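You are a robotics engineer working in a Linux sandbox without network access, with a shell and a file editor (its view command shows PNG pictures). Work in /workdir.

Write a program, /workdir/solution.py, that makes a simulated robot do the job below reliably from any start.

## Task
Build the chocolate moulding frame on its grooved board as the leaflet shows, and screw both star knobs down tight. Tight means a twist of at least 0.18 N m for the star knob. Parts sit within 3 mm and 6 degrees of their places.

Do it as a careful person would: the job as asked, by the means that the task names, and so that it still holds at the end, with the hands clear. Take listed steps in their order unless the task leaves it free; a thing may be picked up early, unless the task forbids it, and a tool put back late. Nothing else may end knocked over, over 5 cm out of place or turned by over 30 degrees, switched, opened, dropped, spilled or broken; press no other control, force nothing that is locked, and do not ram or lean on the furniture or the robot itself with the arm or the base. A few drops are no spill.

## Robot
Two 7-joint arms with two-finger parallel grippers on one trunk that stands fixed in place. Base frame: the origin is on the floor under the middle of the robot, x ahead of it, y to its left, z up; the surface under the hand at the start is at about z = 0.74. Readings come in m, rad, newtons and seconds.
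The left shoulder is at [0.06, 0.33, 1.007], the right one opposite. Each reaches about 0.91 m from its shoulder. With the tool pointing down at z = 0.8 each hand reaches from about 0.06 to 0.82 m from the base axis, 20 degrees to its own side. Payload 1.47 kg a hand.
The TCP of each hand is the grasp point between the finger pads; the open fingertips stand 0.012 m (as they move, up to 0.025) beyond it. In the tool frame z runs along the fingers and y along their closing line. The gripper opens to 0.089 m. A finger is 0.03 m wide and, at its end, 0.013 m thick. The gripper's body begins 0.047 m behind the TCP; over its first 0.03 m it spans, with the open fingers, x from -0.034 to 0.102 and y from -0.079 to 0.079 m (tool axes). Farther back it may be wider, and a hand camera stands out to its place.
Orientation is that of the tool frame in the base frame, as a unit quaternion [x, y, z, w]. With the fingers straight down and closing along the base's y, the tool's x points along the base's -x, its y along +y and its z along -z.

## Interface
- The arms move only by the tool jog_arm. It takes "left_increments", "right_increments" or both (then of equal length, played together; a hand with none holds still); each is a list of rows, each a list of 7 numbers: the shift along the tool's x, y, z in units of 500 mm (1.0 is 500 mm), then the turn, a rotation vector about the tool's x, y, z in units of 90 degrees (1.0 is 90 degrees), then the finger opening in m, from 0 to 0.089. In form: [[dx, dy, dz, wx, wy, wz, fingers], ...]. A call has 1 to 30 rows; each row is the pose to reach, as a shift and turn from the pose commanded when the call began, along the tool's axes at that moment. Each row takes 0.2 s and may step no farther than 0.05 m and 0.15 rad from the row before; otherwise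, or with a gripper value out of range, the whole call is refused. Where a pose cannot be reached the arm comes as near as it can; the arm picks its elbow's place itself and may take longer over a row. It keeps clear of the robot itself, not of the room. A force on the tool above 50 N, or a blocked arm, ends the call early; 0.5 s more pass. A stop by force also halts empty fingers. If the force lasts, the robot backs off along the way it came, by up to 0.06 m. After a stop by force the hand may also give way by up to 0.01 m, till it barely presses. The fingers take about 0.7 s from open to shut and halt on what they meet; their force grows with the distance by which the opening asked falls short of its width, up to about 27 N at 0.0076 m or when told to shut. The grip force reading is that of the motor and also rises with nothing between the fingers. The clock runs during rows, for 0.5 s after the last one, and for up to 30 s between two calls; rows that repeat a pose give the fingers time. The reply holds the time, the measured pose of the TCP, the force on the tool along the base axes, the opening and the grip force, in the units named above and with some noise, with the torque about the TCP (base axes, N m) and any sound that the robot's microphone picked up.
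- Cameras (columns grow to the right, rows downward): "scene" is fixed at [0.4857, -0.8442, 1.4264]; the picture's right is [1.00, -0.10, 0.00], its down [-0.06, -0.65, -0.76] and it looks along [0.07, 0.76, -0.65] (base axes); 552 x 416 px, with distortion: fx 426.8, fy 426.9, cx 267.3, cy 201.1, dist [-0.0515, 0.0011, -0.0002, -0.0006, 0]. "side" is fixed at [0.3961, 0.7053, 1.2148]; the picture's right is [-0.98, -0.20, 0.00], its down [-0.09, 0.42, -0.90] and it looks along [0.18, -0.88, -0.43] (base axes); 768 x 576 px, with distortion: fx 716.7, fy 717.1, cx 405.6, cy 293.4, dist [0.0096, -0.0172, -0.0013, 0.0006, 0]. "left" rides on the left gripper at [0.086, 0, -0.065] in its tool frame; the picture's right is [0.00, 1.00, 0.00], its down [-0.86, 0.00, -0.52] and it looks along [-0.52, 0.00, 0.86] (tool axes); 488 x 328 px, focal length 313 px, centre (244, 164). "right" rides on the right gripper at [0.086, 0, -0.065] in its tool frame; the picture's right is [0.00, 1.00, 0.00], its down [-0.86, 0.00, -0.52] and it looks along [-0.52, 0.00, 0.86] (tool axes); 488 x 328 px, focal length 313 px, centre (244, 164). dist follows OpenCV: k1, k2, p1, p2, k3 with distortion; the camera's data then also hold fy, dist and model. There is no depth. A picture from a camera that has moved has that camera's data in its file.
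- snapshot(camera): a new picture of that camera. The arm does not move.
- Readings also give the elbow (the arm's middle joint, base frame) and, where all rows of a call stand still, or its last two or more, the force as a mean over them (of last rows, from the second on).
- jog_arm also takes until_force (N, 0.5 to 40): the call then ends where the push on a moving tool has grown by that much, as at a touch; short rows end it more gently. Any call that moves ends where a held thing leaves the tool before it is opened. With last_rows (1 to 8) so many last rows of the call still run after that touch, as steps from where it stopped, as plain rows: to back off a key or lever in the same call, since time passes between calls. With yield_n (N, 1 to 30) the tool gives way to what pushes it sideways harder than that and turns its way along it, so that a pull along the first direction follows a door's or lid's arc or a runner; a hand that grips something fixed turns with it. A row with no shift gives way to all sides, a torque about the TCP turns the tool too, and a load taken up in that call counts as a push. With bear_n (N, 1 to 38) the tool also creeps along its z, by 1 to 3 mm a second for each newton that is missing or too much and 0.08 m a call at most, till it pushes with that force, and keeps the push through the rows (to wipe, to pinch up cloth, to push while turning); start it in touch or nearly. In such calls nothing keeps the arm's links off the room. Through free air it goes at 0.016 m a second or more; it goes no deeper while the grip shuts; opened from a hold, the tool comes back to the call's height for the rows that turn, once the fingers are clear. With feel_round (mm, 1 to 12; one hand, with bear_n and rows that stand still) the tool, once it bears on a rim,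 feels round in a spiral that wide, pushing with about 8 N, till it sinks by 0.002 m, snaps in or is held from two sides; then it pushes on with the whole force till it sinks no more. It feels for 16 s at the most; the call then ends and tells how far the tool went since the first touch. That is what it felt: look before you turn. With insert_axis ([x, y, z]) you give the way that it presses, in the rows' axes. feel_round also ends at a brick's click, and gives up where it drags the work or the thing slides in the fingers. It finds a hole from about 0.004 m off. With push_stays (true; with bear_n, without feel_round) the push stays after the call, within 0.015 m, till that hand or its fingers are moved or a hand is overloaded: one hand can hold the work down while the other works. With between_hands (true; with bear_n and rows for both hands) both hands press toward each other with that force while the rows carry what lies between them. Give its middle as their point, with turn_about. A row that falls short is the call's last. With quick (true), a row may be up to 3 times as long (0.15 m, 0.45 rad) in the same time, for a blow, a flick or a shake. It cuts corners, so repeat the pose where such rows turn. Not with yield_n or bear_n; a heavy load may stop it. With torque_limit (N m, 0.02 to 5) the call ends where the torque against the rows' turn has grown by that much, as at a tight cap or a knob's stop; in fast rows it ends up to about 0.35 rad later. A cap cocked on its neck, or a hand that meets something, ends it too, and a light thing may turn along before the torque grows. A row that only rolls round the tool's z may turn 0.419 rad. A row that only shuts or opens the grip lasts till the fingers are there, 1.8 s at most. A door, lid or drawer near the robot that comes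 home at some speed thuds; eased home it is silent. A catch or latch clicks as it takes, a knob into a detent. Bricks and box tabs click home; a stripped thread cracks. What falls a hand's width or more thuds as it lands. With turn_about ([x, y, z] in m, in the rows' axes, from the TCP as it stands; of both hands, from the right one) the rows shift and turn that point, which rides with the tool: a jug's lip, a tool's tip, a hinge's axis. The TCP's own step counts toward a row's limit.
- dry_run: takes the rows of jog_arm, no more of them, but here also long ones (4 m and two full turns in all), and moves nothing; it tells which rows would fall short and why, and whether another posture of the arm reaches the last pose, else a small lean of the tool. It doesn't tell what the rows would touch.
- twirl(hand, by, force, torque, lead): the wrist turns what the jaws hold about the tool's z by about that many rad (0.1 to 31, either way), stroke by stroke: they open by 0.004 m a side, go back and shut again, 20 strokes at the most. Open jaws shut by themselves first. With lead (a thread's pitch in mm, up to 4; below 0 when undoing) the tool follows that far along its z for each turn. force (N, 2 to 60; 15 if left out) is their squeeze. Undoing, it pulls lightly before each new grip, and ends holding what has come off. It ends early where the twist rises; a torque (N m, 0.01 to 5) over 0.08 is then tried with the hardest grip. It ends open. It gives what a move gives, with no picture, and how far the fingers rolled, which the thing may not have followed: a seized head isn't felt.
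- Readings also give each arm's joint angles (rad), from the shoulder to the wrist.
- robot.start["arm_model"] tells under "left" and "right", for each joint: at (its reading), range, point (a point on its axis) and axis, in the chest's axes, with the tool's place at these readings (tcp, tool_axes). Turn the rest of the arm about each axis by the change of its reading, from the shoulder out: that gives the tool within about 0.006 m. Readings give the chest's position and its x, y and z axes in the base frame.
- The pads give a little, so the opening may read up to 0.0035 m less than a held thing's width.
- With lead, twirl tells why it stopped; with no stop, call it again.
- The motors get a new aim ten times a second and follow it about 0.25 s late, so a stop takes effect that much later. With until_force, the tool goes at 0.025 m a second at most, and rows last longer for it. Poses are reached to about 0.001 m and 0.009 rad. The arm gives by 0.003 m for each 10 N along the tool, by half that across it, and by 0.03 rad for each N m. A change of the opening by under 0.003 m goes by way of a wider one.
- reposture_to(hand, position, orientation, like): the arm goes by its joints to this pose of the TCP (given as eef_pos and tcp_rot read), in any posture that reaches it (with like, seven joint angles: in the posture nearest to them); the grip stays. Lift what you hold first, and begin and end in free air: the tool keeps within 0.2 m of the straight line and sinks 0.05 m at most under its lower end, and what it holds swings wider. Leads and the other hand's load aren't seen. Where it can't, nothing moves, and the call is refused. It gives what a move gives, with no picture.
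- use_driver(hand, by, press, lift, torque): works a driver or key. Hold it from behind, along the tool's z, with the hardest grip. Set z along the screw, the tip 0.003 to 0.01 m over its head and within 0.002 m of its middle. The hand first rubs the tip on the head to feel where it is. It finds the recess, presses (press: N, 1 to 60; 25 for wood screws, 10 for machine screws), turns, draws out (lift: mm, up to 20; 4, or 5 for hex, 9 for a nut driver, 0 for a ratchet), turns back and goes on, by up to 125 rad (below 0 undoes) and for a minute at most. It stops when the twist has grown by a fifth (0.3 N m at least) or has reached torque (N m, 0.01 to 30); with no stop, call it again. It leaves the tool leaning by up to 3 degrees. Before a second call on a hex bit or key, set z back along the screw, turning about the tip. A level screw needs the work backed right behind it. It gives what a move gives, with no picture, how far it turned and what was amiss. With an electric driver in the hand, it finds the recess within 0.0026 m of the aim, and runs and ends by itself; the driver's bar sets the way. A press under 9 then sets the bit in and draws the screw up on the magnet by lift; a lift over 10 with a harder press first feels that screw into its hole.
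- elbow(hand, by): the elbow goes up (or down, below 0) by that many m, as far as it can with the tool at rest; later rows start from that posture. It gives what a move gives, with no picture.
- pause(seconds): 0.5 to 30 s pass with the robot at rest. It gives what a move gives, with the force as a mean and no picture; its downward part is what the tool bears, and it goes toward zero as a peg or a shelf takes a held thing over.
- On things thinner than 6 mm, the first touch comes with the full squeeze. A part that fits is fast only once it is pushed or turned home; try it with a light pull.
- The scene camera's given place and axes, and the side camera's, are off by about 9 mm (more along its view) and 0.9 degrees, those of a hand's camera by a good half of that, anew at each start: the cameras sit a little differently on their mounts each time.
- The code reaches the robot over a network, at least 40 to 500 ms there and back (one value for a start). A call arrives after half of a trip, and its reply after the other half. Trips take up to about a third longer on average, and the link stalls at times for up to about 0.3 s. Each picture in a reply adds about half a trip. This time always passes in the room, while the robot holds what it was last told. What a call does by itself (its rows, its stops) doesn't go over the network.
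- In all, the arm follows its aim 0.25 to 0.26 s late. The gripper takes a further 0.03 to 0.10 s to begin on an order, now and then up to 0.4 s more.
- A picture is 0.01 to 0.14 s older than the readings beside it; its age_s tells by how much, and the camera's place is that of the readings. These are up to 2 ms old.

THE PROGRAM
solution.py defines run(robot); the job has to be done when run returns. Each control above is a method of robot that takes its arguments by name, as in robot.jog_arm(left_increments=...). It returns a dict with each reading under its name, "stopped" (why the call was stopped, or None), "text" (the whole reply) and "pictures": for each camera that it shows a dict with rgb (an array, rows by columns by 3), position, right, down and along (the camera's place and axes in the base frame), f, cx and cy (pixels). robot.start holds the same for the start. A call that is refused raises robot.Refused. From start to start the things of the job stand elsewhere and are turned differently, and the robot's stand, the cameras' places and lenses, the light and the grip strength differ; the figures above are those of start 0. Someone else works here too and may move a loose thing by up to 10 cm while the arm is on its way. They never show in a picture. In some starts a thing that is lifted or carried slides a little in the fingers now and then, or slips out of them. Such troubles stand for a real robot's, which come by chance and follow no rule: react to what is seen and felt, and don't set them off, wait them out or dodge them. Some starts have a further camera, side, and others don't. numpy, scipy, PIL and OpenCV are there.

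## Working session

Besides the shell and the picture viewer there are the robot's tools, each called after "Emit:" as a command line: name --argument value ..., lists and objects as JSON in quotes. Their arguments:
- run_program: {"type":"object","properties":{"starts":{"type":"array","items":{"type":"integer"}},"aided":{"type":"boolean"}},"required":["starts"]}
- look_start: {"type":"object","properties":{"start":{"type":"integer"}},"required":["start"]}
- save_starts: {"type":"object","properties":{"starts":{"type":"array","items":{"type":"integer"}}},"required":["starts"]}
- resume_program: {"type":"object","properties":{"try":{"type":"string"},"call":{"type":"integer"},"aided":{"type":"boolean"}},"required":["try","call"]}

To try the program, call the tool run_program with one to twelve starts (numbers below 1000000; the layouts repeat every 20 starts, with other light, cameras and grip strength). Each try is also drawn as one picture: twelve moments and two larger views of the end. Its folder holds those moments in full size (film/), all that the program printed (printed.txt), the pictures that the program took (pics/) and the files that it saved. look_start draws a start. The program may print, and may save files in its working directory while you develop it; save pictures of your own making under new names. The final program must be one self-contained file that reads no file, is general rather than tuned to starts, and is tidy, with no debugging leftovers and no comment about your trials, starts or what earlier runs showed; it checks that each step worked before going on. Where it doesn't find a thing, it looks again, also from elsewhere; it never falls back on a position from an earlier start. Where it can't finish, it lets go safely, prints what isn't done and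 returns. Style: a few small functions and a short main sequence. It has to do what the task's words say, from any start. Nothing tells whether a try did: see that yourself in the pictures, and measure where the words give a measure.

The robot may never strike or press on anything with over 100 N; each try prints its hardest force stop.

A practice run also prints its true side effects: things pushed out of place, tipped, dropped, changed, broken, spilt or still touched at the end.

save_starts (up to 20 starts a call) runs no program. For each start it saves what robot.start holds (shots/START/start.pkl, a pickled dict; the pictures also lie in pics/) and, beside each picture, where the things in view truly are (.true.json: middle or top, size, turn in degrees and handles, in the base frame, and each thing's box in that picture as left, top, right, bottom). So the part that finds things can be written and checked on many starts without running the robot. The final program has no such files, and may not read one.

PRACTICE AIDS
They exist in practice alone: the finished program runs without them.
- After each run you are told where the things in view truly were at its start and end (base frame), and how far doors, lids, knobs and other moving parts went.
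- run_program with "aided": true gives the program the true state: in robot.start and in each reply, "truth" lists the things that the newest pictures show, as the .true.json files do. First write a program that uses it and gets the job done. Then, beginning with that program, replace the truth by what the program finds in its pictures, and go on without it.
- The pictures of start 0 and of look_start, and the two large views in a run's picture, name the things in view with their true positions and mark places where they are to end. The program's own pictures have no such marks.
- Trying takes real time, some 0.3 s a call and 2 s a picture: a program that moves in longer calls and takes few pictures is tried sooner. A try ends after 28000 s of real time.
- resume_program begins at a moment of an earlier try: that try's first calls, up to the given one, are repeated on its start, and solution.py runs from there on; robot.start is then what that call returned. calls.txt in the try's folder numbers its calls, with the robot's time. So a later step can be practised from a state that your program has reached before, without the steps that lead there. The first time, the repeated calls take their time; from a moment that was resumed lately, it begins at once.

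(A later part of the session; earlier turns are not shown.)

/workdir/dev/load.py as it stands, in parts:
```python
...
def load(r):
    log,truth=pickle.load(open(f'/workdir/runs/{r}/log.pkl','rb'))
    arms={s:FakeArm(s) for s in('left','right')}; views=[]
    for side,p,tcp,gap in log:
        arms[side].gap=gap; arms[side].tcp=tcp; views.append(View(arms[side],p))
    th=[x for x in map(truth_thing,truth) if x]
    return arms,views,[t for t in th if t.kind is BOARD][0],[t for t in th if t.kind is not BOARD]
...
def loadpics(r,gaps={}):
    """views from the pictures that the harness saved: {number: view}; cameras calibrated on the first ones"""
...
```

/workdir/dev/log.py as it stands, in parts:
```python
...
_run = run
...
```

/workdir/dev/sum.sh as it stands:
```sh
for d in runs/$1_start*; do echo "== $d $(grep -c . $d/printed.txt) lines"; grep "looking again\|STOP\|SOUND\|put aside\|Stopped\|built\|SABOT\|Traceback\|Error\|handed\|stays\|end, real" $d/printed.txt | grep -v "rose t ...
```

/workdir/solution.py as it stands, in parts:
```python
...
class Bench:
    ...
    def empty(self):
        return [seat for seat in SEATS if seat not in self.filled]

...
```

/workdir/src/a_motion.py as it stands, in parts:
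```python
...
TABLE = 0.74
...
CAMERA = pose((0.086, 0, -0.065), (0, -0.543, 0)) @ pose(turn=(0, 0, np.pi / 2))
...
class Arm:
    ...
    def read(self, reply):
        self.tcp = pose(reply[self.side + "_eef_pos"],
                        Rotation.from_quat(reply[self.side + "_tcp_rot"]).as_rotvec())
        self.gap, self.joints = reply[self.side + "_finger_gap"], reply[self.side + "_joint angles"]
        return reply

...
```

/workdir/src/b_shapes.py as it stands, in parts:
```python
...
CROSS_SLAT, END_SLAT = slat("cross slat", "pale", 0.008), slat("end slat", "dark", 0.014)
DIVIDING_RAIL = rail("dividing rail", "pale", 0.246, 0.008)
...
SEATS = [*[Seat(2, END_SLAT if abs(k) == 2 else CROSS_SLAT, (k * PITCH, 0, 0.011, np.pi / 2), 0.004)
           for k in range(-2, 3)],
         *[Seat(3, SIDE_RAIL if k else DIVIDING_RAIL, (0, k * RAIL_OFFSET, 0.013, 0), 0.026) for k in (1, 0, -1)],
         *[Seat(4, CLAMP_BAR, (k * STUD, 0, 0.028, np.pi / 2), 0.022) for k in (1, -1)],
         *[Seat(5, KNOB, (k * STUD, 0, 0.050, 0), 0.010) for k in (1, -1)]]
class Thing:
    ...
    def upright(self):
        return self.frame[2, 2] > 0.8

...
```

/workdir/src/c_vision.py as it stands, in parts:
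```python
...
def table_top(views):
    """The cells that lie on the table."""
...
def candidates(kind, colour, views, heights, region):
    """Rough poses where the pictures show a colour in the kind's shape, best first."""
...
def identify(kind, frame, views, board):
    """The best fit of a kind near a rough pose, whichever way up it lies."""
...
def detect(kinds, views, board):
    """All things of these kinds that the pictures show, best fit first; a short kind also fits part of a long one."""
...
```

View /workdir/pics/m1.png

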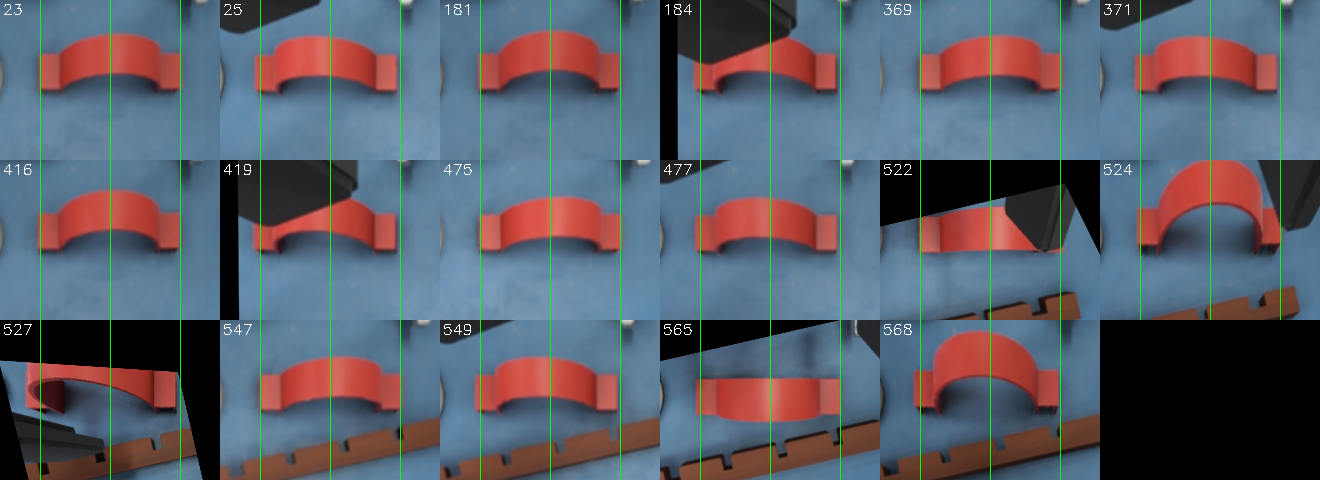

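```bash
cd /workdir; export OMP_NUM_THREADS=1 OPENBLAS_NUM_THREADS=1; cat > /tmp/t.py <<'E'
exec(open('dev/load.py').read())
for r in ('024_start132','024_start123'):
    get,ns,board,arms=loadpics(r)
    over=[get(n) for n in ns[:12]]
    wanted=[s.kind for s in SEATS]
    found=detect(dict.fromkeys(wanted),over,board)
    print(r,[(t.kind.name,round(t.score,2),np.round(t.frame[:3,3]*1000).astype(int).tolist(),t.upright()) for t in found if t.kind.colour=='pale'])
    heights, region = TABLE + np.array([0.012, 0.026, 0.045, 0.065]), table_top(over)
    for f in candidates(CROSS_SLAT,'pale',over,heights,region):
        t=identify(CROSS_SLAT,f,over,board); print('   ',np.round(f[:3,3]*1000),round(t.score,2),np.round(t.frame[:3,3]*1000),t.upright())
E
python3 /tmp/t.py
```

```text
024_start132 [('dividing rail', np.float64(0.85), [719, -103, 762], np.True_), ('cross slat', np.float64(0.96), [695, 213, 755], np.True_), ('cross slat', np.float64(0.91), [539, 278, 762], np.True_), ('cross slat', np.float64(0.87), [545, 198, 763], np.True_)]
    [546. 199. 766.] 0.87 [545. 198. 763.] True
    [537. 277. 766.] 0.91 [539. 278. 762.] True
    [696. 211. 752.] 0.96 [695. 213. 755.] True
    [ 723. -137.  766.] 0.72 [ 719. -137.  761.] False
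    [720. -38. 766.] 0.08 [720. -40. 760.] True
024_start123 [('dividing rail', np.float64(0.92), [714, -211, 760], np.True_), ('cross slat', np.float64(0.95), [711, 249, 756], np.True_), ('cross slat', np.float64(0.85), [498, 314, 763], np.True_), ('cross slat', np.float64(0.81), [512, 155, 763], np.True_), ('dividing rail', np.float64(0.49), [397, -693, 756], np.False_)]
    [513. 154. 766.] 0.81 [512. 155. 763.] True
    [498. 313. 766.] 0.85 [498. 314. 763.] True
    [711. 250. 752.] 0.95 [711. 249. 756.] True
    [ 714. -176.  766.] 0.75 [ 713. -176.  761.] False
    [ 477. -689.  752.] 0.18 [ 470. -694.  753.] False
    [ 714. -275.  766.] 0.09 [ 713. -277.  753.] True
    [ 453. -647.  805.] 0.25 [ 442. -653.  807.] False
    [ 501. -665.  785.] 0.2 [ 498. -672.  787.] True
```

```bash
cd /workdir; export OMP_NUM_THREADS=1 OPENBLAS_NUM_THREADS=1; cat > /tmp/t.py <<'E'
exec(open('dev/load.py').read())
import json
for r in ('024_start132','024_start123'):
    out=[]
    for f in sorted(glob.glob(f'runs/{r}/pics/*.json'))[4:66]:
        j=json.load(open(f)); p=np.array(j['position']); d=np.array(j['along']); q=p+d*(0.76-p[2])/d[2]
        out.append(f"{f.split('/')[-1][:5]}({q[0]*1000:.0f},{q[1]*1000:.0f},h{p[2]*1000:.0f})")
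    print(r,' '.join(out[20:]))
E
python3 /tmp/t.py
```

```text
024_start132 057_l(547,159,h988) 059_l(547,159,h980) 063_l(521,157,h898) 072_l(481,-188,h944) 075_l(517,-187,h883) 085_r(535,-181,h1004) 087_r(534,-198,h995) 092_l(694,214,h979) 095_l(697,214,h970) 099_l(705,179,h892) 109_l(545,-134,h944) 111_l(578,-135,h884) 123_r(534,-129,h1004) 125_r(537,-142,h996) 129_l(540,276,h989) 131_l(538,281,h978) 134_l(570,279,h900) 146_l(543,-80,h941) 148_l(580,-82,h879) 159_r(537,-76,h1004) 162_r(537,-88,h997) 165_l(448,405,h1158) 167_l(612,408,h1161) 169_l(766,409,h1161) 172_l(767,126,h1161) 174_l(607,130,h1163) 176_l(450,126,h1159) 179_r(447,-353,h1158) 181_r(609,-351,h1163) 184_r(767,-353,h1160) 186_r(770,-74,h1160) 188_r(607,-75,h1160) 190_r(450,-70,h1162) 196_r(535,-183,h1005) 198_r(534,-197,h996) 200_r(536,-128,h1004) 202_r(537,-145,h996) 205_r(537,-74,h1003) 207_r(537,-88,h997) 211_l(546,196,h986) 213_l(545,202,h979) 216_l(577,201,h898)
024_start123 060_l(510,193,h987) 062_l(507,195,h979) 066_l(543,199,h899) 076_l(503,-163,h941) 078_l(541,-163,h875) 089_r(495,-156,h1003) 091_r(497,-171,h996) 095_l(511,152,h987) 097_l(513,156,h981) 101_l(484,153,h900) 114_l(488,-107,h939) 116_l(452,-109,h878) 129_r(495,-99,h1004) 131_r(497,-118,h995) 136_l(710,250,h978) 139_l(713,250,h974) 143_l(721,213,h890) 154_l(502,-56,h943) 156_l(539,-55,h884) 165_r(494,-47,h1004) 168_r(498,-62,h994) 171_l(449,405,h1160) 173_l(605,408,h1160) 175_l(770,405,h1162) 178_l(767,125,h1161) 180_l(609,129,h1161) 182_l(451,128,h1162) 185_r(448,-355,h1162) 187_r(610,-351,h1162) 190_r(767,-353,h1163) 192_r(770,-72,h1163) 194_r(606,-76,h1159) 196_r(446,-76,h1160) 202_r(497,-153,h1007) 204_r(495,-170,h992) 206_r(498,-103,h1006) 208_r(496,-116,h994) 211_r(496,-50,h1004) 213_r(495,-60,h996) 216_l(500,314,h985) 219_l(498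,314,h979) 222_l(529,316,h899)
```

```bash
cd /workdir; ls -la runs/*/log.pkl 2>/dev/null | tail -8
```

```text
-rw-r--r-- 1 agent agent 40313447 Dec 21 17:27 runs/019_start42/log.pkl
-rw-r--r-- 1 agent agent 39279163 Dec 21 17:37 runs/019_start46/log.pkl
-rw-r--r-- 1 agent agent 39942914 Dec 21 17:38 runs/019_start47/log.pkl
-rw-r--r-- 1 agent agent 37800197 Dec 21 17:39 runs/019_start49/log.pkl
-rw-r--r-- 1 agent agent 40341394 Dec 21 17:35 runs/019_start54/log.pkl
-rw-r--r-- 1 agent agent 38723331 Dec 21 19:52 runs/022_start52/log.pkl
-rw-r--r-- 1 agent agent 38249196 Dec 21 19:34 runs/022_start56/log.pkl
-rw-r--r-- 1 agent agent 38167002 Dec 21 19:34 runs/022_start59/log.pkl
```

```bash
cd /workdir; export OMP_NUM_THREADS=1 OPENBLAS_NUM_THREADS=1; cat > /tmp/t.py <<'E'
exec(open('dev/load.py').read())
r,tgt={'a':('024_start132',(0.545,0.198)),'b':('024_start123',(0.498,0.315))}[sys.argv[1]]
get,ns,board,arms=loadpics(r); rnd=np.random.default_rng(0)
for k in range(14):
    over=[get(n) for n in ns[:12]]; b=rnd.normal(0,0.0008,3)
    for v in over: v.nominal[:3,3]+=b+rnd.normal(0,0.0004,3)
    heights, region = TABLE + np.array([0.012, 0.026, 0.045, 0.065]), table_top(over); out=[]
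    for kind in (CROSS_SLAT,DIVIDING_RAIL):
      for f in candidates(kind,'pale',over,heights,region):
        if np.hypot(*(f[:2,3]-tgt))<0.05:
            t=identify(kind,f,over,board); out.append((kind.name[:5],np.round(f[:3,3]*1000).astype(int).tolist(),float(round(t.score,2)),np.round(t.frame[:3,3]*1000).astype(int).tolist(),bool(t.upright())))
    print(out)
E
python3 /tmp/t.py a > /tmp/a.txt & python3 /tmp/t.py b > /tmp/b.txt; wait; cat /tmp/a.txt /tmp/b.txt
```

```text
[('cross', [546, 199, 766], 0.85, [545, 198, 764], True), ('divid', [579, 199, 766], 0.65, [581, 201, 763], True)]
[('cross', [549, 196, 766], 0.86, [547, 197, 764], True), ('divid', [579, 199, 766], 0.59, [581, 202, 758], True)]
[('cross', [546, 199, 766], 0.88, [545, 200, 763], True), ('divid', [579, 202, 766], 0.41, [584, 203, 763], False)]
[('cross', [546, 199, 766], 0.86, [546, 199, 764], True), ('divid', [579, 199, 766], 0.56, [582, 204, 759], True)]
[('cross', [546, 199, 766], 0.91, [546, 198, 761], True), ('divid', [579, 199, 766], 0.53, [582, 201, 763], True)]
[('cross', [546, 196, 766], 0.88, [547, 198, 762], True), ('divid', [579, 199, 766], 0.59, [580, 203, 756], True)]
[('cross', [546, 196, 766], 0.88, [544, 197, 762], True), ('divid', [576, 199, 766], 0.58, [579, 202, 757], True)]
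[('cross', [546, 196, 766], 0.86, [544, 197, 763], True), ('divid', [576, 199, 766], 0.67, [579, 200, 763], True)]
[('cross', [546, 196, 766], 0.86, [546, 197, 763], True), ('divid', [579, 199, 766], 0.6, [580, 203, 757], True)]
[('cross', [549, 196, 766], 0.88, [547, 198, 762], True), ('divid', [579, 199, 766], 0.66, [583, 200, 762], True)]
[('cross', [546, 196, 766], 0.88, [546, 198, 762], True), ('divid', [579, 199, 766], 0.67, [581, 200, 763], True)]
[('cross', [546, 199, 766], 0.88, [545, 200, 762], True), ('divid', [576, 202, 766], 0.6, [578, 206, 755], True)]
[('cross', [546, 196, 766], 0.9, [545, 198, 761], True), ('divid', [579, 199, 766], 0.7, [580, 200, 760], True)]
[('cross', [546, 199, 766], 0.87, [545, 199, 762], True), ('divid', [579, 202, 766], 0.66, [581, 202, 762], True)]
[('cross', [498, 313, 766], 0.85, [498, 314, 764], True), ('divid', [468, 310, 766], 0.17, [464, 311, 766], True)]
[('cross', [501, 313, 766], 0.85, [499, 313, 764], True), ('divid', [468, 310, 766], 0.18, [465, 310, 764], True)]
[('cross', [498, 316, 766], 0.86, [497, 316, 763], True), ('divid', [498, 316, 766], 0.11, [492, 315, 763], True)]
[('cross', [498, 316, 766], 0.83, [498, 315, 765], True), ('divid', [531, 319, 766], 0.18, [534, 319, 765], True)]
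[('cross', [498, 313, 766], 0.87, [497, 314, 761], True), ('divid', [513, 316, 766], 0.08, [511, 315, 762], True)]
[('cross', [498, 313, 766], 0.84, [499, 313, 763], True), ('divid', [468, 310, 766], 0.17, [465, 309, 764], True)]
[('cross', [498, 313, 766], 0.89, [497, 313, 762], True), ('divid', [528, 316, 766], 0.18, [532, 316, 764], True)]
[('cross', [495, 313, 766], 0.84, [497, 314, 764], True), ('divid', [465, 310, 766], 0.17, [463, 310, 765], True)]
[('cross', [498, 313, 766], 0.86, [499, 313, 764], True), ('divid', [468, 310, 766], 0.17, [464, 309, 765], True)]
[('cross', [498, 313, 766], 0.87, [500, 314, 763], True), ('divid', [516, 316, 766], 0.18, [535, 318, 763], True)]
[('cross', [498, 313, 766], 0.83, [499, 314, 762], True), ('divid', [468, 310, 766], 0.17, [465, 310, 764], True)]
[('cross', [498, 316, 766], 0.83, [497, 316, 763], True), ('divid', [528, 319, 766], 0.17, [533, 319, 764], True)]
[('cross', [498, 313, 766], 0.9, [498, 314, 761], True), ('divid', [498, 313, 766], 0.11, [490, 313, 762], True)]
[('cross', [498, 316, 766], 0.85, [498, 315, 763], True), ('divid', [528, 319, 766], 0.18, [533, 319, 764], True)]
```

```bash
cd /workdir; export OMP_NUM_THREADS=1 OPENBLAS_NUM_THREADS=1; cat > /tmp/t.py <<'E'
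exec(open('dev/load.py').read())
get,ns,board,arms=loadpics('024_start123'); rnd=np.random.default_rng(int(sys.argv[1]))
for k in range(10):
    over=[get(n) for n in ns[:12]]; b=rnd.normal(0,0.001,3)
    for v in over: v.nominal[:3,3]+=b+rnd.normal(0,0.0005,3)
    found=detect([CROSS_SLAT,DIVIDING_RAIL],over,board)
    print([(t.kind.name[:5],float(round(t.score,2)),*np.round(t.frame[:2,3]*1000).astype(int).tolist()) for t in found])
E
python3 /tmp/t.py 1 > /tmp/a.txt & python3 /tmp/t.py 2 > /tmp/b.txt; wait; cat /tmp/a.txt /tmp/b.txt
```

```text
[('divid', 0.9, 715, -210), ('cross', 0.93, 711, 249), ('cross', 0.85, 498, 315), ('cross', 0.82, 513, 156), ('divid', 0.45, 397, -686)]
[('divid', 0.93, 714, -212), ('cross', 0.93, 711, 248), ('cross', 0.88, 498, 313), ('cross', 0.83, 513, 153), ('divid', 0.49, 397, -693)]
[('divid', 0.92, 714, -212), ('cross', 0.95, 711, 248), ('cross', 0.87, 498, 314), ('cross', 0.84, 512, 155), ('divid', 0.45, 397, -691)]
[('divid', 0.94, 714, -212), ('cross', 0.95, 711, 248), ('cross', 0.87, 499, 313), ('cross', 0.75, 513, 154), ('divid', 0.46, 397, -691)]
[('divid', 0.97, 712, -211), ('cross', 0.94, 710, 249), ('cross', 0.88, 511, 155), ('cross', 0.87, 496, 315)]
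[('divid', 0.94, 712, -211), ('cross', 0.96, 709, 249), ('cross', 0.83, 497, 315), ('cross', 0.8, 511, 156)]
[('divid', 0.93, 714, -210), ('cross', 0.95, 710, 249), ('cross', 0.87, 499, 314), ('cross', 0.84, 513, 155)]
[('divid', 0.93, 717, -212), ('cross', 0.95, 714, 248), ('cross', 0.87, 501, 314), ('cross', 0.81, 515, 154), ('divid', 0.49, 400, -695)]
[('divid', 0.92, 712, -212), ('cross', 0.96, 710, 247), ('cross', 0.86, 497, 313), ('cross', 0.8, 512, 154), ('divid', 0.49, 397, -696)]
[('divid', 0.92, 712, -211), ('cross', 0.96, 709, 250), ('cross', 0.86, 496, 315), ('cross', 0.78, 511, 156)]
[('divid', 0.94, 714, -212), ('cross', 0.95, 711, 248), ('cross', 0.87, 497, 314), ('cross', 0.86, 513, 154), ('divid', 0.49, 397, -693)]
[('divid', 0.94, 713, -211), ('cross', 0.95, 709, 249), ('cross', 0.85, 498, 314), ('cross', 0.83, 512, 155), ('divid', 0.48, 397, -696)]
[('divid', 0.94, 715, -211), ('cross', 0.96, 711, 249), ('cross', 0.86, 498, 315), ('cross', 0.85, 512, 155), ('divid', 0.49, 397, -695)]
[('divid', 0.9, 715, -210), ('cross', 0.94, 712, 249), ('cross', 0.85, 500, 316), ('cross', 0.79, 515, 156)]
[('divid', 0.92, 714, -211), ('cross', 0.96, 711, 249), ('cross', 0.82, 498, 314), ('cross', 0.8, 513, 156), ('divid', 0.49, 398, -695)]
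[('divid', 0.93, 716, -211), ('cross', 0.87, 500, 314), ('cross', 0.86, 713, 249), ('cross', 0.79, 515, 155)]
[('divid', 0.93, 713, -211), ('cross', 0.91, 497, 315), ('cross', 0.89, 710, 249), ('cross', 0.88, 512, 156), ('divid', 0.5, 396, -692)]
[('divid', 0.95, 715, -210), ('cross', 0.9, 713, 248), ('cross', 0.83, 500, 315), ('cross', 0.83, 514, 156)]
[('divid', 0.89, 714, -210), ('cross', 0.94, 711, 249), ('cross', 0.91, 498, 315), ('cross', 0.86, 513, 155), ('divid', 0.45, 397, -687)]
[('divid', 0.94, 714, -210), ('cross', 0.94, 711, 250), ('cross', 0.85, 499, 316), ('cross', 0.76, 512, 156), ('divid', 0.47, 397, -689)]
```

```bash
cd /workdir; export OMP_NUM_THREADS=1 OPENBLAS_NUM_THREADS=1; cat > /tmp/t.py <<'E'
exec(open('dev/load.py').read())
for f in sorted(glob.glob('runs/0[12]*/log.pkl'))[-10:]:
    L=pickle.load(open(f,'rb'))
    d=np.array([(np.array(e['pic']['position'])-(e['tcp']@CAMERA)[:3,3])*1000 for e in L]); s=np.array([e['side']=='left' for e in L])
    r=d.copy(); r[s]-=np.median(d[s],0); r[~s]-=np.median(d[~s],0); n=np.linalg.norm(r,axis=1)
    print(f,len(L),'bias',np.median(d[s],0),np.median(d[~s],0),'resid p50/p95/max',np.percentile(n,[50,95,100]),'first12 max',n[:12].max().round(1))
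E
python3 /tmp/t.py
```

```text
runs/018_start36/log.pkl 123 bias [-0.3   0.08  0.16] [0.64 0.76 1.07] resid p50/p95/max [0.44 0.8  0.96] first12 max 0.9
runs/018_start6/log.pkl 171 bias [0.89 0.07 0.22] [ 0.14 -0.77  1.04] resid p50/p95/max [0.45 0.83 1.28] first12 max 0.8
runs/019_start42/log.pkl 189 bias [0.63 0.54 0.16] [ 0.77 -0.5   1.04] resid p50/p95/max [0.46 0.86 1.59] first12 max 1.0
runs/019_start46/log.pkl 185 bias [0.54 0.54 0.15] [ 0.88 -0.65  1.19] resid p50/p95/max [0.42 0.75 1.05] first12 max 0.7
runs/019_start47/log.pkl 185 bias [0.75 0.13 0.22] [ 0.   -0.74  1.1 ] resid p50/p95/max [0.47 0.93 1.47] first12 max 0.9
runs/019_start49/log.pkl 182 bias [-0.11 -0.23  0.12] [0.15 0.63 0.82] resid p50/p95/max [0.44 0.79 1.02] first12 max 0.8
runs/019_start54/log.pkl 194 bias [0.94 0.47 0.04] [ 0.83 -0.34  0.82] resid p50/p95/max [0.46 1.36 1.97] first12 max 0.8
runs/022_start52/log.pkl 187 bias [0.36 0.45 0.16] [ 0.8  -0.33  0.82] resid p50/p95/max [0.51 0.82 1.37] first12 max 0.8
runs/022_start56/log.pkl 184 bias [-0.1  -0.23  0.15] [0.24 0.77 0.92] resid p50/p95/max [0.43 0.74 0.96] first12 max 0.7
runs/022_start59/log.pkl 166 bias [0.03 0.09 0.22] [0.64 0.5  0.82] resid p50/p95/max [0.41 0.85 1.1 ] first12 max 0.8
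```

```bash
cd /workdir; cat > dev/exp10.py <<'E'
_exp9 = EXPERIMENT
def EXPERIMENT(robot):
    """layout 19: forced drops as before; others: the dark parts of each step first"""
    board = [t for t in robot.start['truth'] if t['name'] == 'grooved board'][0]
    if abs(board['centre'][1] + 0.192) < 0.003: return _exp9(robot)
    globals()['next_seat'] = lambda bench, mishaps: min(bench.empty(), key=lambda s: (s.step, s.kind.colour == 'pale'))
    _run(robot)
E
cat src/*.py dev/log.py dev/exp9.py dev/exp10.py > solution.py
```

```text
(no output)
```

Emit:
run_program --starts '[59,44,57]' --aided true

```text
start 59: the program ran to its end; ended at 707 s after 372 calls; force stops 0; side effects: none; picture: runs/025_start59/film.png
truly, at the start (base frame, m): grooved board middle [0.539, -0.192, 0.778], turned -89.0 degrees; end slat middle [0.523, 0.139, 0.762], turned -5.0 degrees; cross slat middle [0.513, 0.02, 0.762], turned -5.0 degrees; cross slat middle [0.741, 0.074, 0.755], turned -72.0 degrees; cross slat middle [0.52, 0.1, 0.762], turned -5.0 degrees; end slat middle [0.516, 0.06, 0.762], turned -5.0 degrees; side rail middle [0.682, -0.185, 0.76], turned -90.0 degrees; dividing rail middle [0.8, -0.017, 0.753], turned -90.0 degrees; side rail middle [0.766, -0.185, 0.76], turned -90.0 degrees; clamp bar middle [0.573, -0.41, 0.75], turned -92.0 degrees; clamp bar middle [0.586, -0.466, 0.75], turned -93.0 degrees; star knob middle [0.546, -0.528, 0.752], turned -16.0 degrees; star knob middle [0.752, -0.436, 0.752], turned -95.0 degrees; cross slat holder middle [0.52, 0.1, 0.748], turned -95.0 degrees; grinding disc middle [0.497, -0.625, 0.754], turned -90.0 degrees; splash hood middle [0.647, -0.625, 0.768], turned -90.0 degrees
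truly, at the end (base frame, m): grooved board middle [0.539, -0.192, 0.778], turned -89.0 degrees; end slat middle [0.538, -0.084, 0.779], turned 1.0 degrees; cross slat middle [0.54, -0.246, 0.779], turned 1.0 degrees; cross slat middle [0.539, -0.138, 0.779], turned -179.0 degrees; cross slat middle [0.539, -0.192, 0.779], turned 1.0 degrees; end slat middle [0.54, -0.3, 0.779], turned 1.0 degrees; side rail middle [0.472, -0.193, 0.781], turned -89.0 degrees; dividing rail middle [0.837, -0.016, 0.753], turned -93.0 degrees; side rail middle [0.766, -0.185, 0.76], turned -90.0 degrees; clamp bar middle [0.573, -0.41, 0.75], turned -92.0 degrees; clamp bar middle [0.586, -0.466, 0.75], turned -93.0 degrees; star knob middle [0.546, -0.528, 0.752], turned -16.0 degrees; star knob middle [0.752, -0.436, 0.752], turned -95.0 degrees; grinding disc middle [0.497, -0.625, 0.754], turned -90.0 degrees; splash hood middle [0.647, -0.625, 0.768], turned -90.0 degrees; bridge bar middle [0.527, -0.72, 0.749], turned -90.0 degrees
king again
[650s c342 p92]   unfold left [0.01, 0.03, -0.27, 1.86, 0.01, 1.26, -1.0]
[673s c360 p100]   board 0.94 err[-0.5  0.1 -0.8] yaw-0.4 tilt0.1/0.0
[673s c360 p100]   sits True 0.95 [ 0.2 -0.2  0.6] err[ 0.   0.9 -0.2] yaw-0.7 tilt0.2/0.0 | seat err[-0.2  1.1 -0.9] yaw-0.4 tilt0.1/0.0
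[673s c360 p100] survey board 0.94 err[-0.5  0.1 -0.8] yaw-0.4 tilt0.1/0.0 [array([ 0.5, -3.9, -8. , -3.1, -2.8,  9.4]), array([ -1.2,   1.5,  -7.6,   7.8, -21.2,  -2.1])]
      side rail 0.82 [ 765 -186  761]; dividing rail 0.90 [837 -16 753] LYING; clamp bar 0.94 [ 572 -410  750]; clamp bar 0.89 [ 585 -468  750]; star knob 0.99 [ 545 -528  752]; star knob 0.98 [ 751 -437  752]
[692s c363 p100]   unfold right [0.01, 0.02, -0.27, 1.86, 0.01, 1.26, -1.0]
[702s c369 p102] inspect dividing rail 0.9 err[-0.1 -0.5  0.5] yaw-0.4 tilt150.5/149.0
Stopped: the dividing rail is out of reach. Not done: dividing rail, side rail, clamp bar, clamp bar, star knob, star knob
[707s c370 p102] end, real 878 cpu 34

start 44: the program ran to its end; ended at 1225 s after 454 calls; force stops 0; side effects: none; picture: runs/025_start44/film.png
truly, at the start (base frame, m): grooved board middle [0.334, -0.043, 0.778], turned -89.0 degrees; end slat middle [0.385, 0.304, 0.762], turned -5.0 degrees; cross slat middle [0.375, 0.184, 0.762], turned -5.0 degrees; cross slat middle [0.389, 0.343, 0.762], turned -5.0 degrees; cross slat middle [0.382, 0.264, 0.762], turned -5.0 degrees; end slat middle [0.559, 0.222, 0.755], turned 98.0 degrees; side rail middle [0.482, -0.035, 0.76], turned -90.0 degrees; dividing rail middle [0.599, -0.009, 0.753], turned -91.0 degrees; side rail middle [0.566, -0.035, 0.76], turned -90.0 degrees; clamp bar middle [0.321, -0.242, 0.75], turned -89.0 degrees; clamp bar middle [0.326, -0.339, 0.75], turned -81.0 degrees; star knob middle [0.473, -0.266, 0.752], turned -61.0 degrees; star knob middle [0.65, -0.295, 0.752], turned 78.0 degrees; cross slat holder middle [0.382, 0.264, 0.748], turned -95.0 degrees; long rail holder middle [0.524, -0.035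, 0.748], turned 0.0 degrees; leaflet middle [0.75, 0.051, 0.873], turned -96.0 degrees
truly, at the end (base frame, m): grooved board middle [0.327, -0.05, 0.778], turned -90.0 degrees; end slat middle [0.326, 0.058, 0.779], turned 0.0 degrees; cross slat middle [0.327, -0.104, 0.779], turned 0.0 degrees; cross slat middle [0.326, 0.004, 0.779], turned 0.0 degrees; cross slat middle [0.327, -0.05, 0.779], turned 0.0 degrees; end slat middle [0.328, -0.158, 0.779], turned 0.0 degrees; side rail middle [0.259, -0.05, 0.781], turned -90.0 degrees; dividing rail middle [0.326, -0.051, 0.781], turned -90.0 degrees; side rail middle [0.394, -0.05, 0.781], turned -90.0 degrees; clamp bar middle [0.325, 0.081, 0.796], turned -90.0 degrees; clamp bar middle [0.329, -0.18, 0.796], turned -89.0 degrees; star knob middle [0.326, 0.081, 0.818], turned -45.0 degrees; star knob middle [0.328, -0.181, 0.818], turned 50.0 degrees; splash hood middle [0.447, -0.475, 0.768], turned -90.0 degrees; auger middle [0.527, -0.626, 0.776], turned 180.0 degrees; auger rest middle [0.527, -0.645, 0.758], turned -90.0 degrees
 25.] pitch 0.00 lean 0.00 open 44 crowd 0.0
[1010s c425 p100]   hover 0.96 err[ 0.2  0.  -0.8] yaw-59.7 tilt0.0/0.0
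[1018s c429 p100]   shut gap 30.6 off [ 0.3  1.1 -1.4]
[1024s c433 p101]   in hand 0.88 0.88 moved [0. 0. 0.] pitch 0.0 err[-0.4  0.2 -1.1] yaw-60.0 tilt0.4/0.0
[1027s c435 p102]   in hand 0.89 0.89 moved [0. 0. 0.] pitch 0.0 err[-0.2 -0.7 -0.9] yaw-60.0 tilt0.2/1.0
[1058s c443 p102]   inserted True part at [-3.8  6.6  4. ] None
[1058s c443 p102]   twirl 25 None ['fingers rolled: 17.453'] z 846.5
[1123s c444 p102]   twirl 25 None ['fingers rolled: 15.533'] z 843.7
[1185s c445 p102]   twirl 25 the twist at the wrist rose to the torque asked for ['fingers rolled: 1.117'] z 843.8
[1222s c453 p104]   board 0.62 err[-0.1  0.3 -0.3] yaw0.4 tilt0.1/0.0
[1222s c453 p104]   sits True 0.74 [ 0.5  0.3 -0.5] err[-0.4  0.5 -0.6] yaw0.4 tilt0.0/0.0 | seat err[-0.5  0.3 -0.1] yaw40.4 tilt0.1/0.0
The frame is built and both star knobs are tight.
[1225s c454 p104] end, real 1661 cpu 21

start 57: the program ran to its end; ended at 1059 s after 441 calls; force stops 0; side effects: none; picture: runs/025_start57/film.png
truly, at the start (base frame, m): grooved board middle [0.564, -0.168, 0.778], turned -90.0 degrees; end slat middle [0.657, 0.166, 0.762], turned -5.0 degrees; cross slat middle [0.646, 0.046, 0.762], turned -5.0 degrees; cross slat middle [0.66, 0.206, 0.762], turned -5.0 degrees; cross slat middle [0.653, 0.126, 0.762], turned -5.0 degrees; end slat middle [0.65, 0.086, 0.762], turned -5.0 degrees; side rail middle [0.748, -0.158, 0.76], turned -89.0 degrees; dividing rail middle [0.79, -0.157, 0.76], turned -89.0 degrees; side rail middle [0.832, -0.156, 0.76], turned -89.0 degrees; clamp bar middle [0.612, -0.433, 0.75], turned 98.0 degrees; clamp bar middle [0.799, -0.516, 0.75], turned 95.0 degrees; star knob middle [0.708, -0.345, 0.752], turned 60.0 degrees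; star knob middle [0.553, -0.541, 0.752], turned -167.0 degrees; grinding disc middle [0.547, -0.625, 0.754], turned -90.0 degrees; splash hood middle [0.697, -0.625, 0.768], turned -90.0 degrees; bridge bar middle [0.577, -0.72, 0.749], turned -90.0 degrees
truly, at the end (base frame, m): grooved board middle [0.56, -0.17, 0.778], turned -90.0 degrees; end slat middle [0.56, -0.062, 0.779], turned 0.0 degrees; cross slat middle [0.561, -0.224, 0.779], turned 0.0 degrees; cross slat middle [0.56, -0.116, 0.779], turned 0.0 degrees; cross slat middle [0.56, -0.17, 0.779], turned 0.0 degrees; end slat middle [0.561, -0.278, 0.779], turned 0.0 degrees; side rail middle [0.492, -0.17, 0.781], turned -90.0 degrees; dividing rail middle [0.56, -0.17, 0.781], turned -90.0 degrees; side rail middle [0.628, -0.169, 0.781], turned -90.0 degrees; clamp bar middle [0.559, -0.039, 0.796], turned 90.0 degrees; clamp bar middle [0.561, -0.301, 0.796], turned 91.0 degrees; star knob middle [0.56, -0.039, 0.818], turned 14.0 degrees; star knob middle [0.56, -0.301, 0.818], turned 178.0 degrees; grinding disc middle [0.547, -0.625, 0.754], turned -90.0 degrees; splash hood middle [0.697, -0.625, 0.768], turned -90.0 degrees; bridge bar middle [0.577, -0.72, 0.749], turned -90.0 degrees
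  hover 0.97 err[-0.3  0.6 -0.2] yaw0.4 tilt0.0/0.0
[847s c413 p100]   shut gap 30.5 off [0.9 0.6 0.5]
[853s c417 p101]   in hand 0.88 0.88 moved [0. 0. 0.] pitch 0.0 err[ 0.1  0.6 -0.4] yaw0.3 tilt0.4/0.0
[856s c419 p102]   in hand 0.88 0.88 moved [0. 0. 0.] pitch 0.0 err[ 0.5  0.  -0.1] yaw0.3 tilt0.3/0.0
[887s c428 p102]   inserted True part at [-1.1  4.3  5.3] None
[887s c428 p102]   twirl 25 None ['fingers rolled: 17.802'] z 843.7
[952s c429 p102]   twirl 25 None ['fingers rolled: 15.708'] z 840.9
[1015s c430 p102]   twirl 25 the twist at the wrist rose to the torque asked for ['fingers rolled: 1.501'] z 839.9
[1054s c438 p103]   unfold right [0.12, 0.02, -0.38, 1.86, 0.01, 1.26, -1.0]
[1056s c440 p104]   board 0.69 err[-0.2  0.3 -0.2] yaw0.4 tilt0.2/0.0
[1056s c440 p104]   sits True 0.85 [ 0.4 -0.  -0.7] err[ 0.6 -0.1 -0.6] yaw0.4 tilt0.0/0.0 | seat err[-0.6 -0.5  0. ] yaw-87.6 tilt0.2/0.0
The frame is built and both star knobs are tight.
[1059s c441 p104] end, real 1583 cpu 22
```

```bash
cd /workdir; cp dev/solution_024.py solution.py; bash dev/sum.sh 025 140
```

```text
== runs/025_start44 128 lines
The frame is built and both star knobs are tight.
[1225s c454 p104] end, real 1661 cpu 21
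== runs/025_start57 123 lines
The frame is built and both star knobs are tight.
[1059s c441 p104] end, real 1583 cpu 22
== runs/025_start59 91 lines
SABOTAGED cross slat high 0 [([0.742, 0.079, 0.755], 0)]
let go; looking again
SABOTAGED dividing rail high 0 [([0.837, -0.016, 0.753], 149)]
let go; looking again
Stopped: the dividing rail is out of reach. Not done: dividing rail, side rail, clamp bar, clamp bar, star knob, star knob
[707s c370 p102] end, real 878 cpu 34
```

```bash
cd /workdir; for r in 025_start44 025_start57 023_start79 023_start78; do echo $r; grep -B2 -A1 "start_thread" runs/$r/moves.txt | sed -E 's/tw .* st [0-9.]+ \[[^]]*\]//' | cut -c1-230; done
```

```text
025_start44
395 r 2 carry/g/insert/settle [330  88 859] err 1.8 0.006  [0.0, 0.2, -0.4] gap 30.7  
396 r 2 carry/g/insert/settle [331  88 860] err 1.1 0.003  [0.6, 0.8, 0.0] gap 30.7  
397 r 7 g/insert/start_thread/move [332  88 850] err 7.5 0.004  [1.0, -0.4, 0.3] gap 30.7 {'until_force': 4} stopped in row 5 (right hand): the force on the tool changed by as muc
398 r 3 carry/g/insert/start_thread [326  86 849] err 6.4 0.043  [4.3, 4.4, 3.6] gap 30.7 {'bear_n': 10, 'feel_round': 4} 
399 r 14 carry/g/insert/start_thread [326  86 848] err 0.8 0.010  [3.1, 1.6, 6.7] gap 30.7 {'bear_n': 8} 
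400 r 14 carry/g/insert/start_thread [326  86 848] err 0.7 0.004  [1.4, -1.1, 8.8] gap 30.7 {'bear_n': 8} 
401 r 8 g/insert/start_thread/move [326  86 848] err 12.0 0.002  [1.1, 0.6, 1.2] gap 30.7 {'until_force': 4} stopped in row 3 (right hand): the force on the tool changed by as muc
405 r 4 carry/screw_down/release/grip [326  86 842] err 0.1 0.000  [0.7, 1.1, 0.3] gap 54.7  
--
437 r 2 carry/g/insert/settle [ 335 -175  862] err 1.0 0.002  [-0.1, 0.6, -0.5] gap 30.6  
438 r 2 carry/g/insert/settle [ 335 -176  862] err 0.5 0.006  [0.0, -0.3, -0.7] gap 30.6  
439 r 7 g/insert/start_thread/move [ 335 -176  851] err 6.4 0.010  [-0.1, -1.0, 1.0] gap 30.6 {'until_force': 4} stopped in row 5 (right hand): the force on the tool changed by as muc
440 r 3 carry/g/insert/start_thread [ 329 -180  850] err 7.4 0.088  [8.6, -4.9, 7.7] gap 30.6 {'bear_n': 10, 'feel_round': 4} 
441 r 14 carry/g/insert/start_thread [ 329 -180  850] err 0.6 0.008  [10.4, -3.8, 6.3] gap 30.6 {'bear_n': 8} 
442 r 14 carry/g/insert/start_thread [ 329 -180  849] err 1.1 0.006  [10.7, -1.6, 6.0] gap 30.6 {'bear_n': 8} 
443 r 8 g/insert/start_thread/move [ 328 -180  848] err 12.3 0.002  [-1.1, -0.1, -0.3] gap 30.6 {'until_force': 4} stopped in row 2 (right hand): the force on the tool changed by as muc
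447 r 4 carry/screw_down/release/grip [ 328 -181  844] err 0.0 0.000  [-0.3, -0.6, -0.5] gap 54.9  
025_start57
378 r 10 insert/travel/go/move [560 -37 920] err 1.4 0.004  [-0.1, 0.4, -0.6] gap 30.9  
380 r 3 insert/travel/go/move [561 -37 862] err 1.3 0.006  [0.2, 0.3, 0.2] gap 30.9 {'until_force': 8} 
382 r 8 g/insert/start_thread/move [562 -36 850] err 7.0 0.004  [0.2, 0.1, 0.0] gap 30.9 {'until_force': 4} stopped in row 6 (right hand): the force on the tool changed by as muc
383 r 3 carry/g/insert/start_thread [560 -37 850] err 1.9 0.029  [0.7, -0.3, 0.3] gap 30.9 {'bear_n': 10, 'feel_round': 4} stopped in row 3 (right hand): it sank and bears again, or is held fro
384 r 14 carry/g/insert/start_thread [559 -37 849] err 0.8 0.008  [-3.9, -3.1, 8.0] gap 30.9 {'bear_n': 8} 
385 r 14 carry/g/insert/start_thread [560 -36 849] err 0.9 0.004  [-2.5, -3.1, 9.0] gap 30.9 {'bear_n': 8} 
386 r 8 g/insert/start_thread/move [560 -36 849] err 12.0 0.002  [0.0, 0.7, -0.6] gap 30.9 {'until_force': 4} stopped in row 4 (right hand): the force on the tool changed by as muc
390 r 4 carry/screw_down/release/grip [560 -37 842] err 0.0 0.000  [-0.2, -0.1, 0.4] gap 53.5  
--
422 r 2 carry/g/insert/settle [ 565 -298  860] err 1.2 0.002  [-0.9, 0.0, -0.7] gap 30.5  
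423 r 2 carry/g/insert/settle [ 565 -299  860] err 0.9 0.009  [0.5, 0.4, -0.1] gap 30.5  
424 r 7 g/insert/start_thread/move [ 564 -299  850] err 6.7 0.004  [1.7, 0.8, -4.4] gap 30.5 {'until_force': 4} stopped in row 5 (right hand): the force on the tool changed by as muc
425 r 3 carry/g/insert/start_thread [ 560 -300  850] err 3.7 0.030  [1.5, -1.0, 8.5] gap 30.5 {'bear_n': 10, 'feel_round': 4} 
426 r 14 carry/g/insert/start_thread [ 562 -300  849] err 1.0 0.005  [1.8, -1.5, 8.5] gap 30.5 {'bear_n': 8} 
427 r 14 carry/g/insert/start_thread [ 561 -301  848] err 0.7 0.006  [1.3, -1.5, 8.1] gap 30.5 {'bear_n': 8} 
428 r 8 g/insert/start_thread/move [ 561 -301  848] err 12.0 0.000  [0.4, 0.1, 0.4] gap 30.5 {'until_force': 4} stopped in row 3 (right hand): the force on the tool changed by as muc
432 r 4 carry/screw_down/release/grip [ 561 -301  840] err 0.1 0.000  [-0.9, 0.0, -0.4] gap 54.4  
023_start79
914 r 2 carry/g/insert/settle [536 -61 860] err 0.8 0.006  [-0.7, -0.4, -0.5] gap 30.9  
915 r 2 carry/g/insert/settle [536 -60 859] err 0.6 0.002  [-0.2, 0.9, -0.1] gap 30.9  
916 r 7 g/insert/start_thread/move [536 -60 850] err 7.5 0.007  [0.6, -0.4, 0.5] gap 30.9 {'until_force': 4} stopped in row 5 (right hand): the force on the tool changed by as muc
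917 r 3 carry/g/insert/start_thread [529 -61 848] err 7.6 0.043  [-5.3, -3.2, 13.7] gap 30.9 {'bear_n': 10, 'feel_round': 4} 
918 r 14 carry/g/insert/start_thread [530 -60 848] err 0.3 0.019  [-3.5, -1.5, 7.3] gap 30.9 {'bear_n': 8} 
919 r 14 carry/g/insert/start_thread [530 -62 847] err 0.7 0.008  [-2.1, 0.6, 7.2] gap 30.9 {'bear_n': 8} 
920 r 8 g/insert/start_thread/move [530 -62 847] err 12.0 0.003  [-0.1, 1.9, -0.2] gap 30.9 {'until_force': 4} stopped in row 5 (right hand): the force on the tool changed by as muc
924 r 4 carry/screw_down/release/grip [530 -61 841] err 0.0 0.002  [0.9, 0.9, 0.2] gap 54.7  
--
1016 r 2 carry/g/insert/settle [ 540 -323  861] err 1.0 0.007  [-0.3, -0.9, -0.9] gap 30.8  
1017 r 2 carry/g/insert/settle [ 541 -323  860] err 0.4 0.003  [-0.6, 0.7, -1.4] gap 30.8  
1018 r 7 g/insert/start_thread/move [ 541 -324  850] err 7.5 0.004  [1.7, 0.3, 0.2] gap 30.8 {'until_force': 4} stopped in row 5 (right hand): the force on the tool changed by as muc
1019 r 3 carry/g/insert/start_thread [ 535 -326  850] err 6.1 0.061  [-0.9, -1.9, 10.9] gap 30.8 {'bear_n': 10, 'feel_round': 4} 
1020 r 14 carry/g/insert/start_thread [ 534 -326  849] err 0.5 0.011  [0.0, -1.5, 6.8] gap 30.8 {'bear_n': 8} 
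1021 r 14 carry/g/insert/start_thread [ 534 -325  849] err 0.6 0.006  [1.9, -0.8, 8.0] gap 30.8 {'bear_n': 8} 
1022 r 8 g/insert/start_thread/move [ 534 -325  849] err 12.0 0.003  [3.5, -1.6, -2.2] gap 30.8 {'until_force': 4} stopped in row 5 (right hand): the force on the tool changed by as muc
1026 r 4 carry/screw_down/release/grip [ 534 -325  842] err 0.0 0.000  [-0.4, 0.5, 0.4] gap 54.9  
023_start78
793 r 2 carry/g/insert/settle [473   3 861] err 1.2 0.002  [-0.6, 0.5, -0.3] gap 31.1  
794 r 2 carry/g/insert/settle [473   3 859] err 0.9 0.007  [0.5, 0.3, 0.6] gap 31.1  
795 r 7 g/insert/start_thread/move [474   3 851] err 9.6 0.006  [-0.6, -1.1, 0.1] gap 31.1 {'until_force': 4} stopped in row 4 (right hand): the force on the tool changed by as muc
796 r 3 carry/g/insert/start_thread [469   2 850] err 4.9 0.006  [2.1, -4.0, 7.1] gap 31.1 {'bear_n': 10, 'feel_round': 4} 
797 r 14 carry/g/insert/start_thread [471   2 850] err 0.3 0.003  [2.1, -2.1, 8.0] gap 31.1 {'bear_n': 8} 
798 r 14 carry/g/insert/start_thread [471   0 850] err 0.3 0.004  [2.3, -3.6, 7.7] gap 31.1 {'bear_n': 8} 
799 r 8 g/insert/start_thread/move [471   0 850] err 12.0 0.002  [0.4, -0.2, -0.3] gap 31.1 {'until_force': 4} stopped in row 3 (right hand): the force on the tool changed by as muc
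803 r 4 carry/screw_down/release/grip [471   1 843] err 0.0 0.000  [-0.1, -0.8, -0.3] gap 54.8  
--
1056 r 2 carry/g/insert/settle [ 496 -260  862] err 0.6 0.003  [-0.4, -0.2, 0.0] gap 30.7  
1057 r 2 carry/g/insert/settle [ 496 -260  862] err 0.4 0.007  [-0.7, 0.6, -0.4] gap 30.7  
1058 r 7 g/insert/start_thread/move [ 496 -260  853] err 8.2 0.005  [-0.6, 0.4, 0.2] gap 30.7 {'until_force': 4} stopped in row 5 (right hand): the force on the tool changed by as muc
1059 r 3 carry/g/insert/start_thread [ 491 -262  852] err 5.1 0.018  [9.8, -2.4, 4.9] gap 30.7 {'bear_n': 10, 'feel_round': 4} 
1060 r 14 carry/g/insert/start_thread [ 490 -262  852] err 0.8 0.009  [5.9, -2.3, 7.1] gap 30.7 {'bear_n': 8} 
1061 r 14 carry/g/insert/start_thread [ 491 -262  851] err 0.6 0.005  [5.9, -2.6, 7.6] gap 30.7 {'bear_n': 8} 
1062 r 8 g/insert/start_thread/move [ 491 -262  851] err 12.0 0.000  [1.2, 1.9, 0.5] gap 30.7 {'until_force': 4} stopped in row 3 (right hand): the force on the tool changed by as muc
1066 r 4 carry/screw_down/release/grip [ 490 -262  846] err 0.0 0.000  [0.2, -1.4, 0.1] gap 54.6  
```

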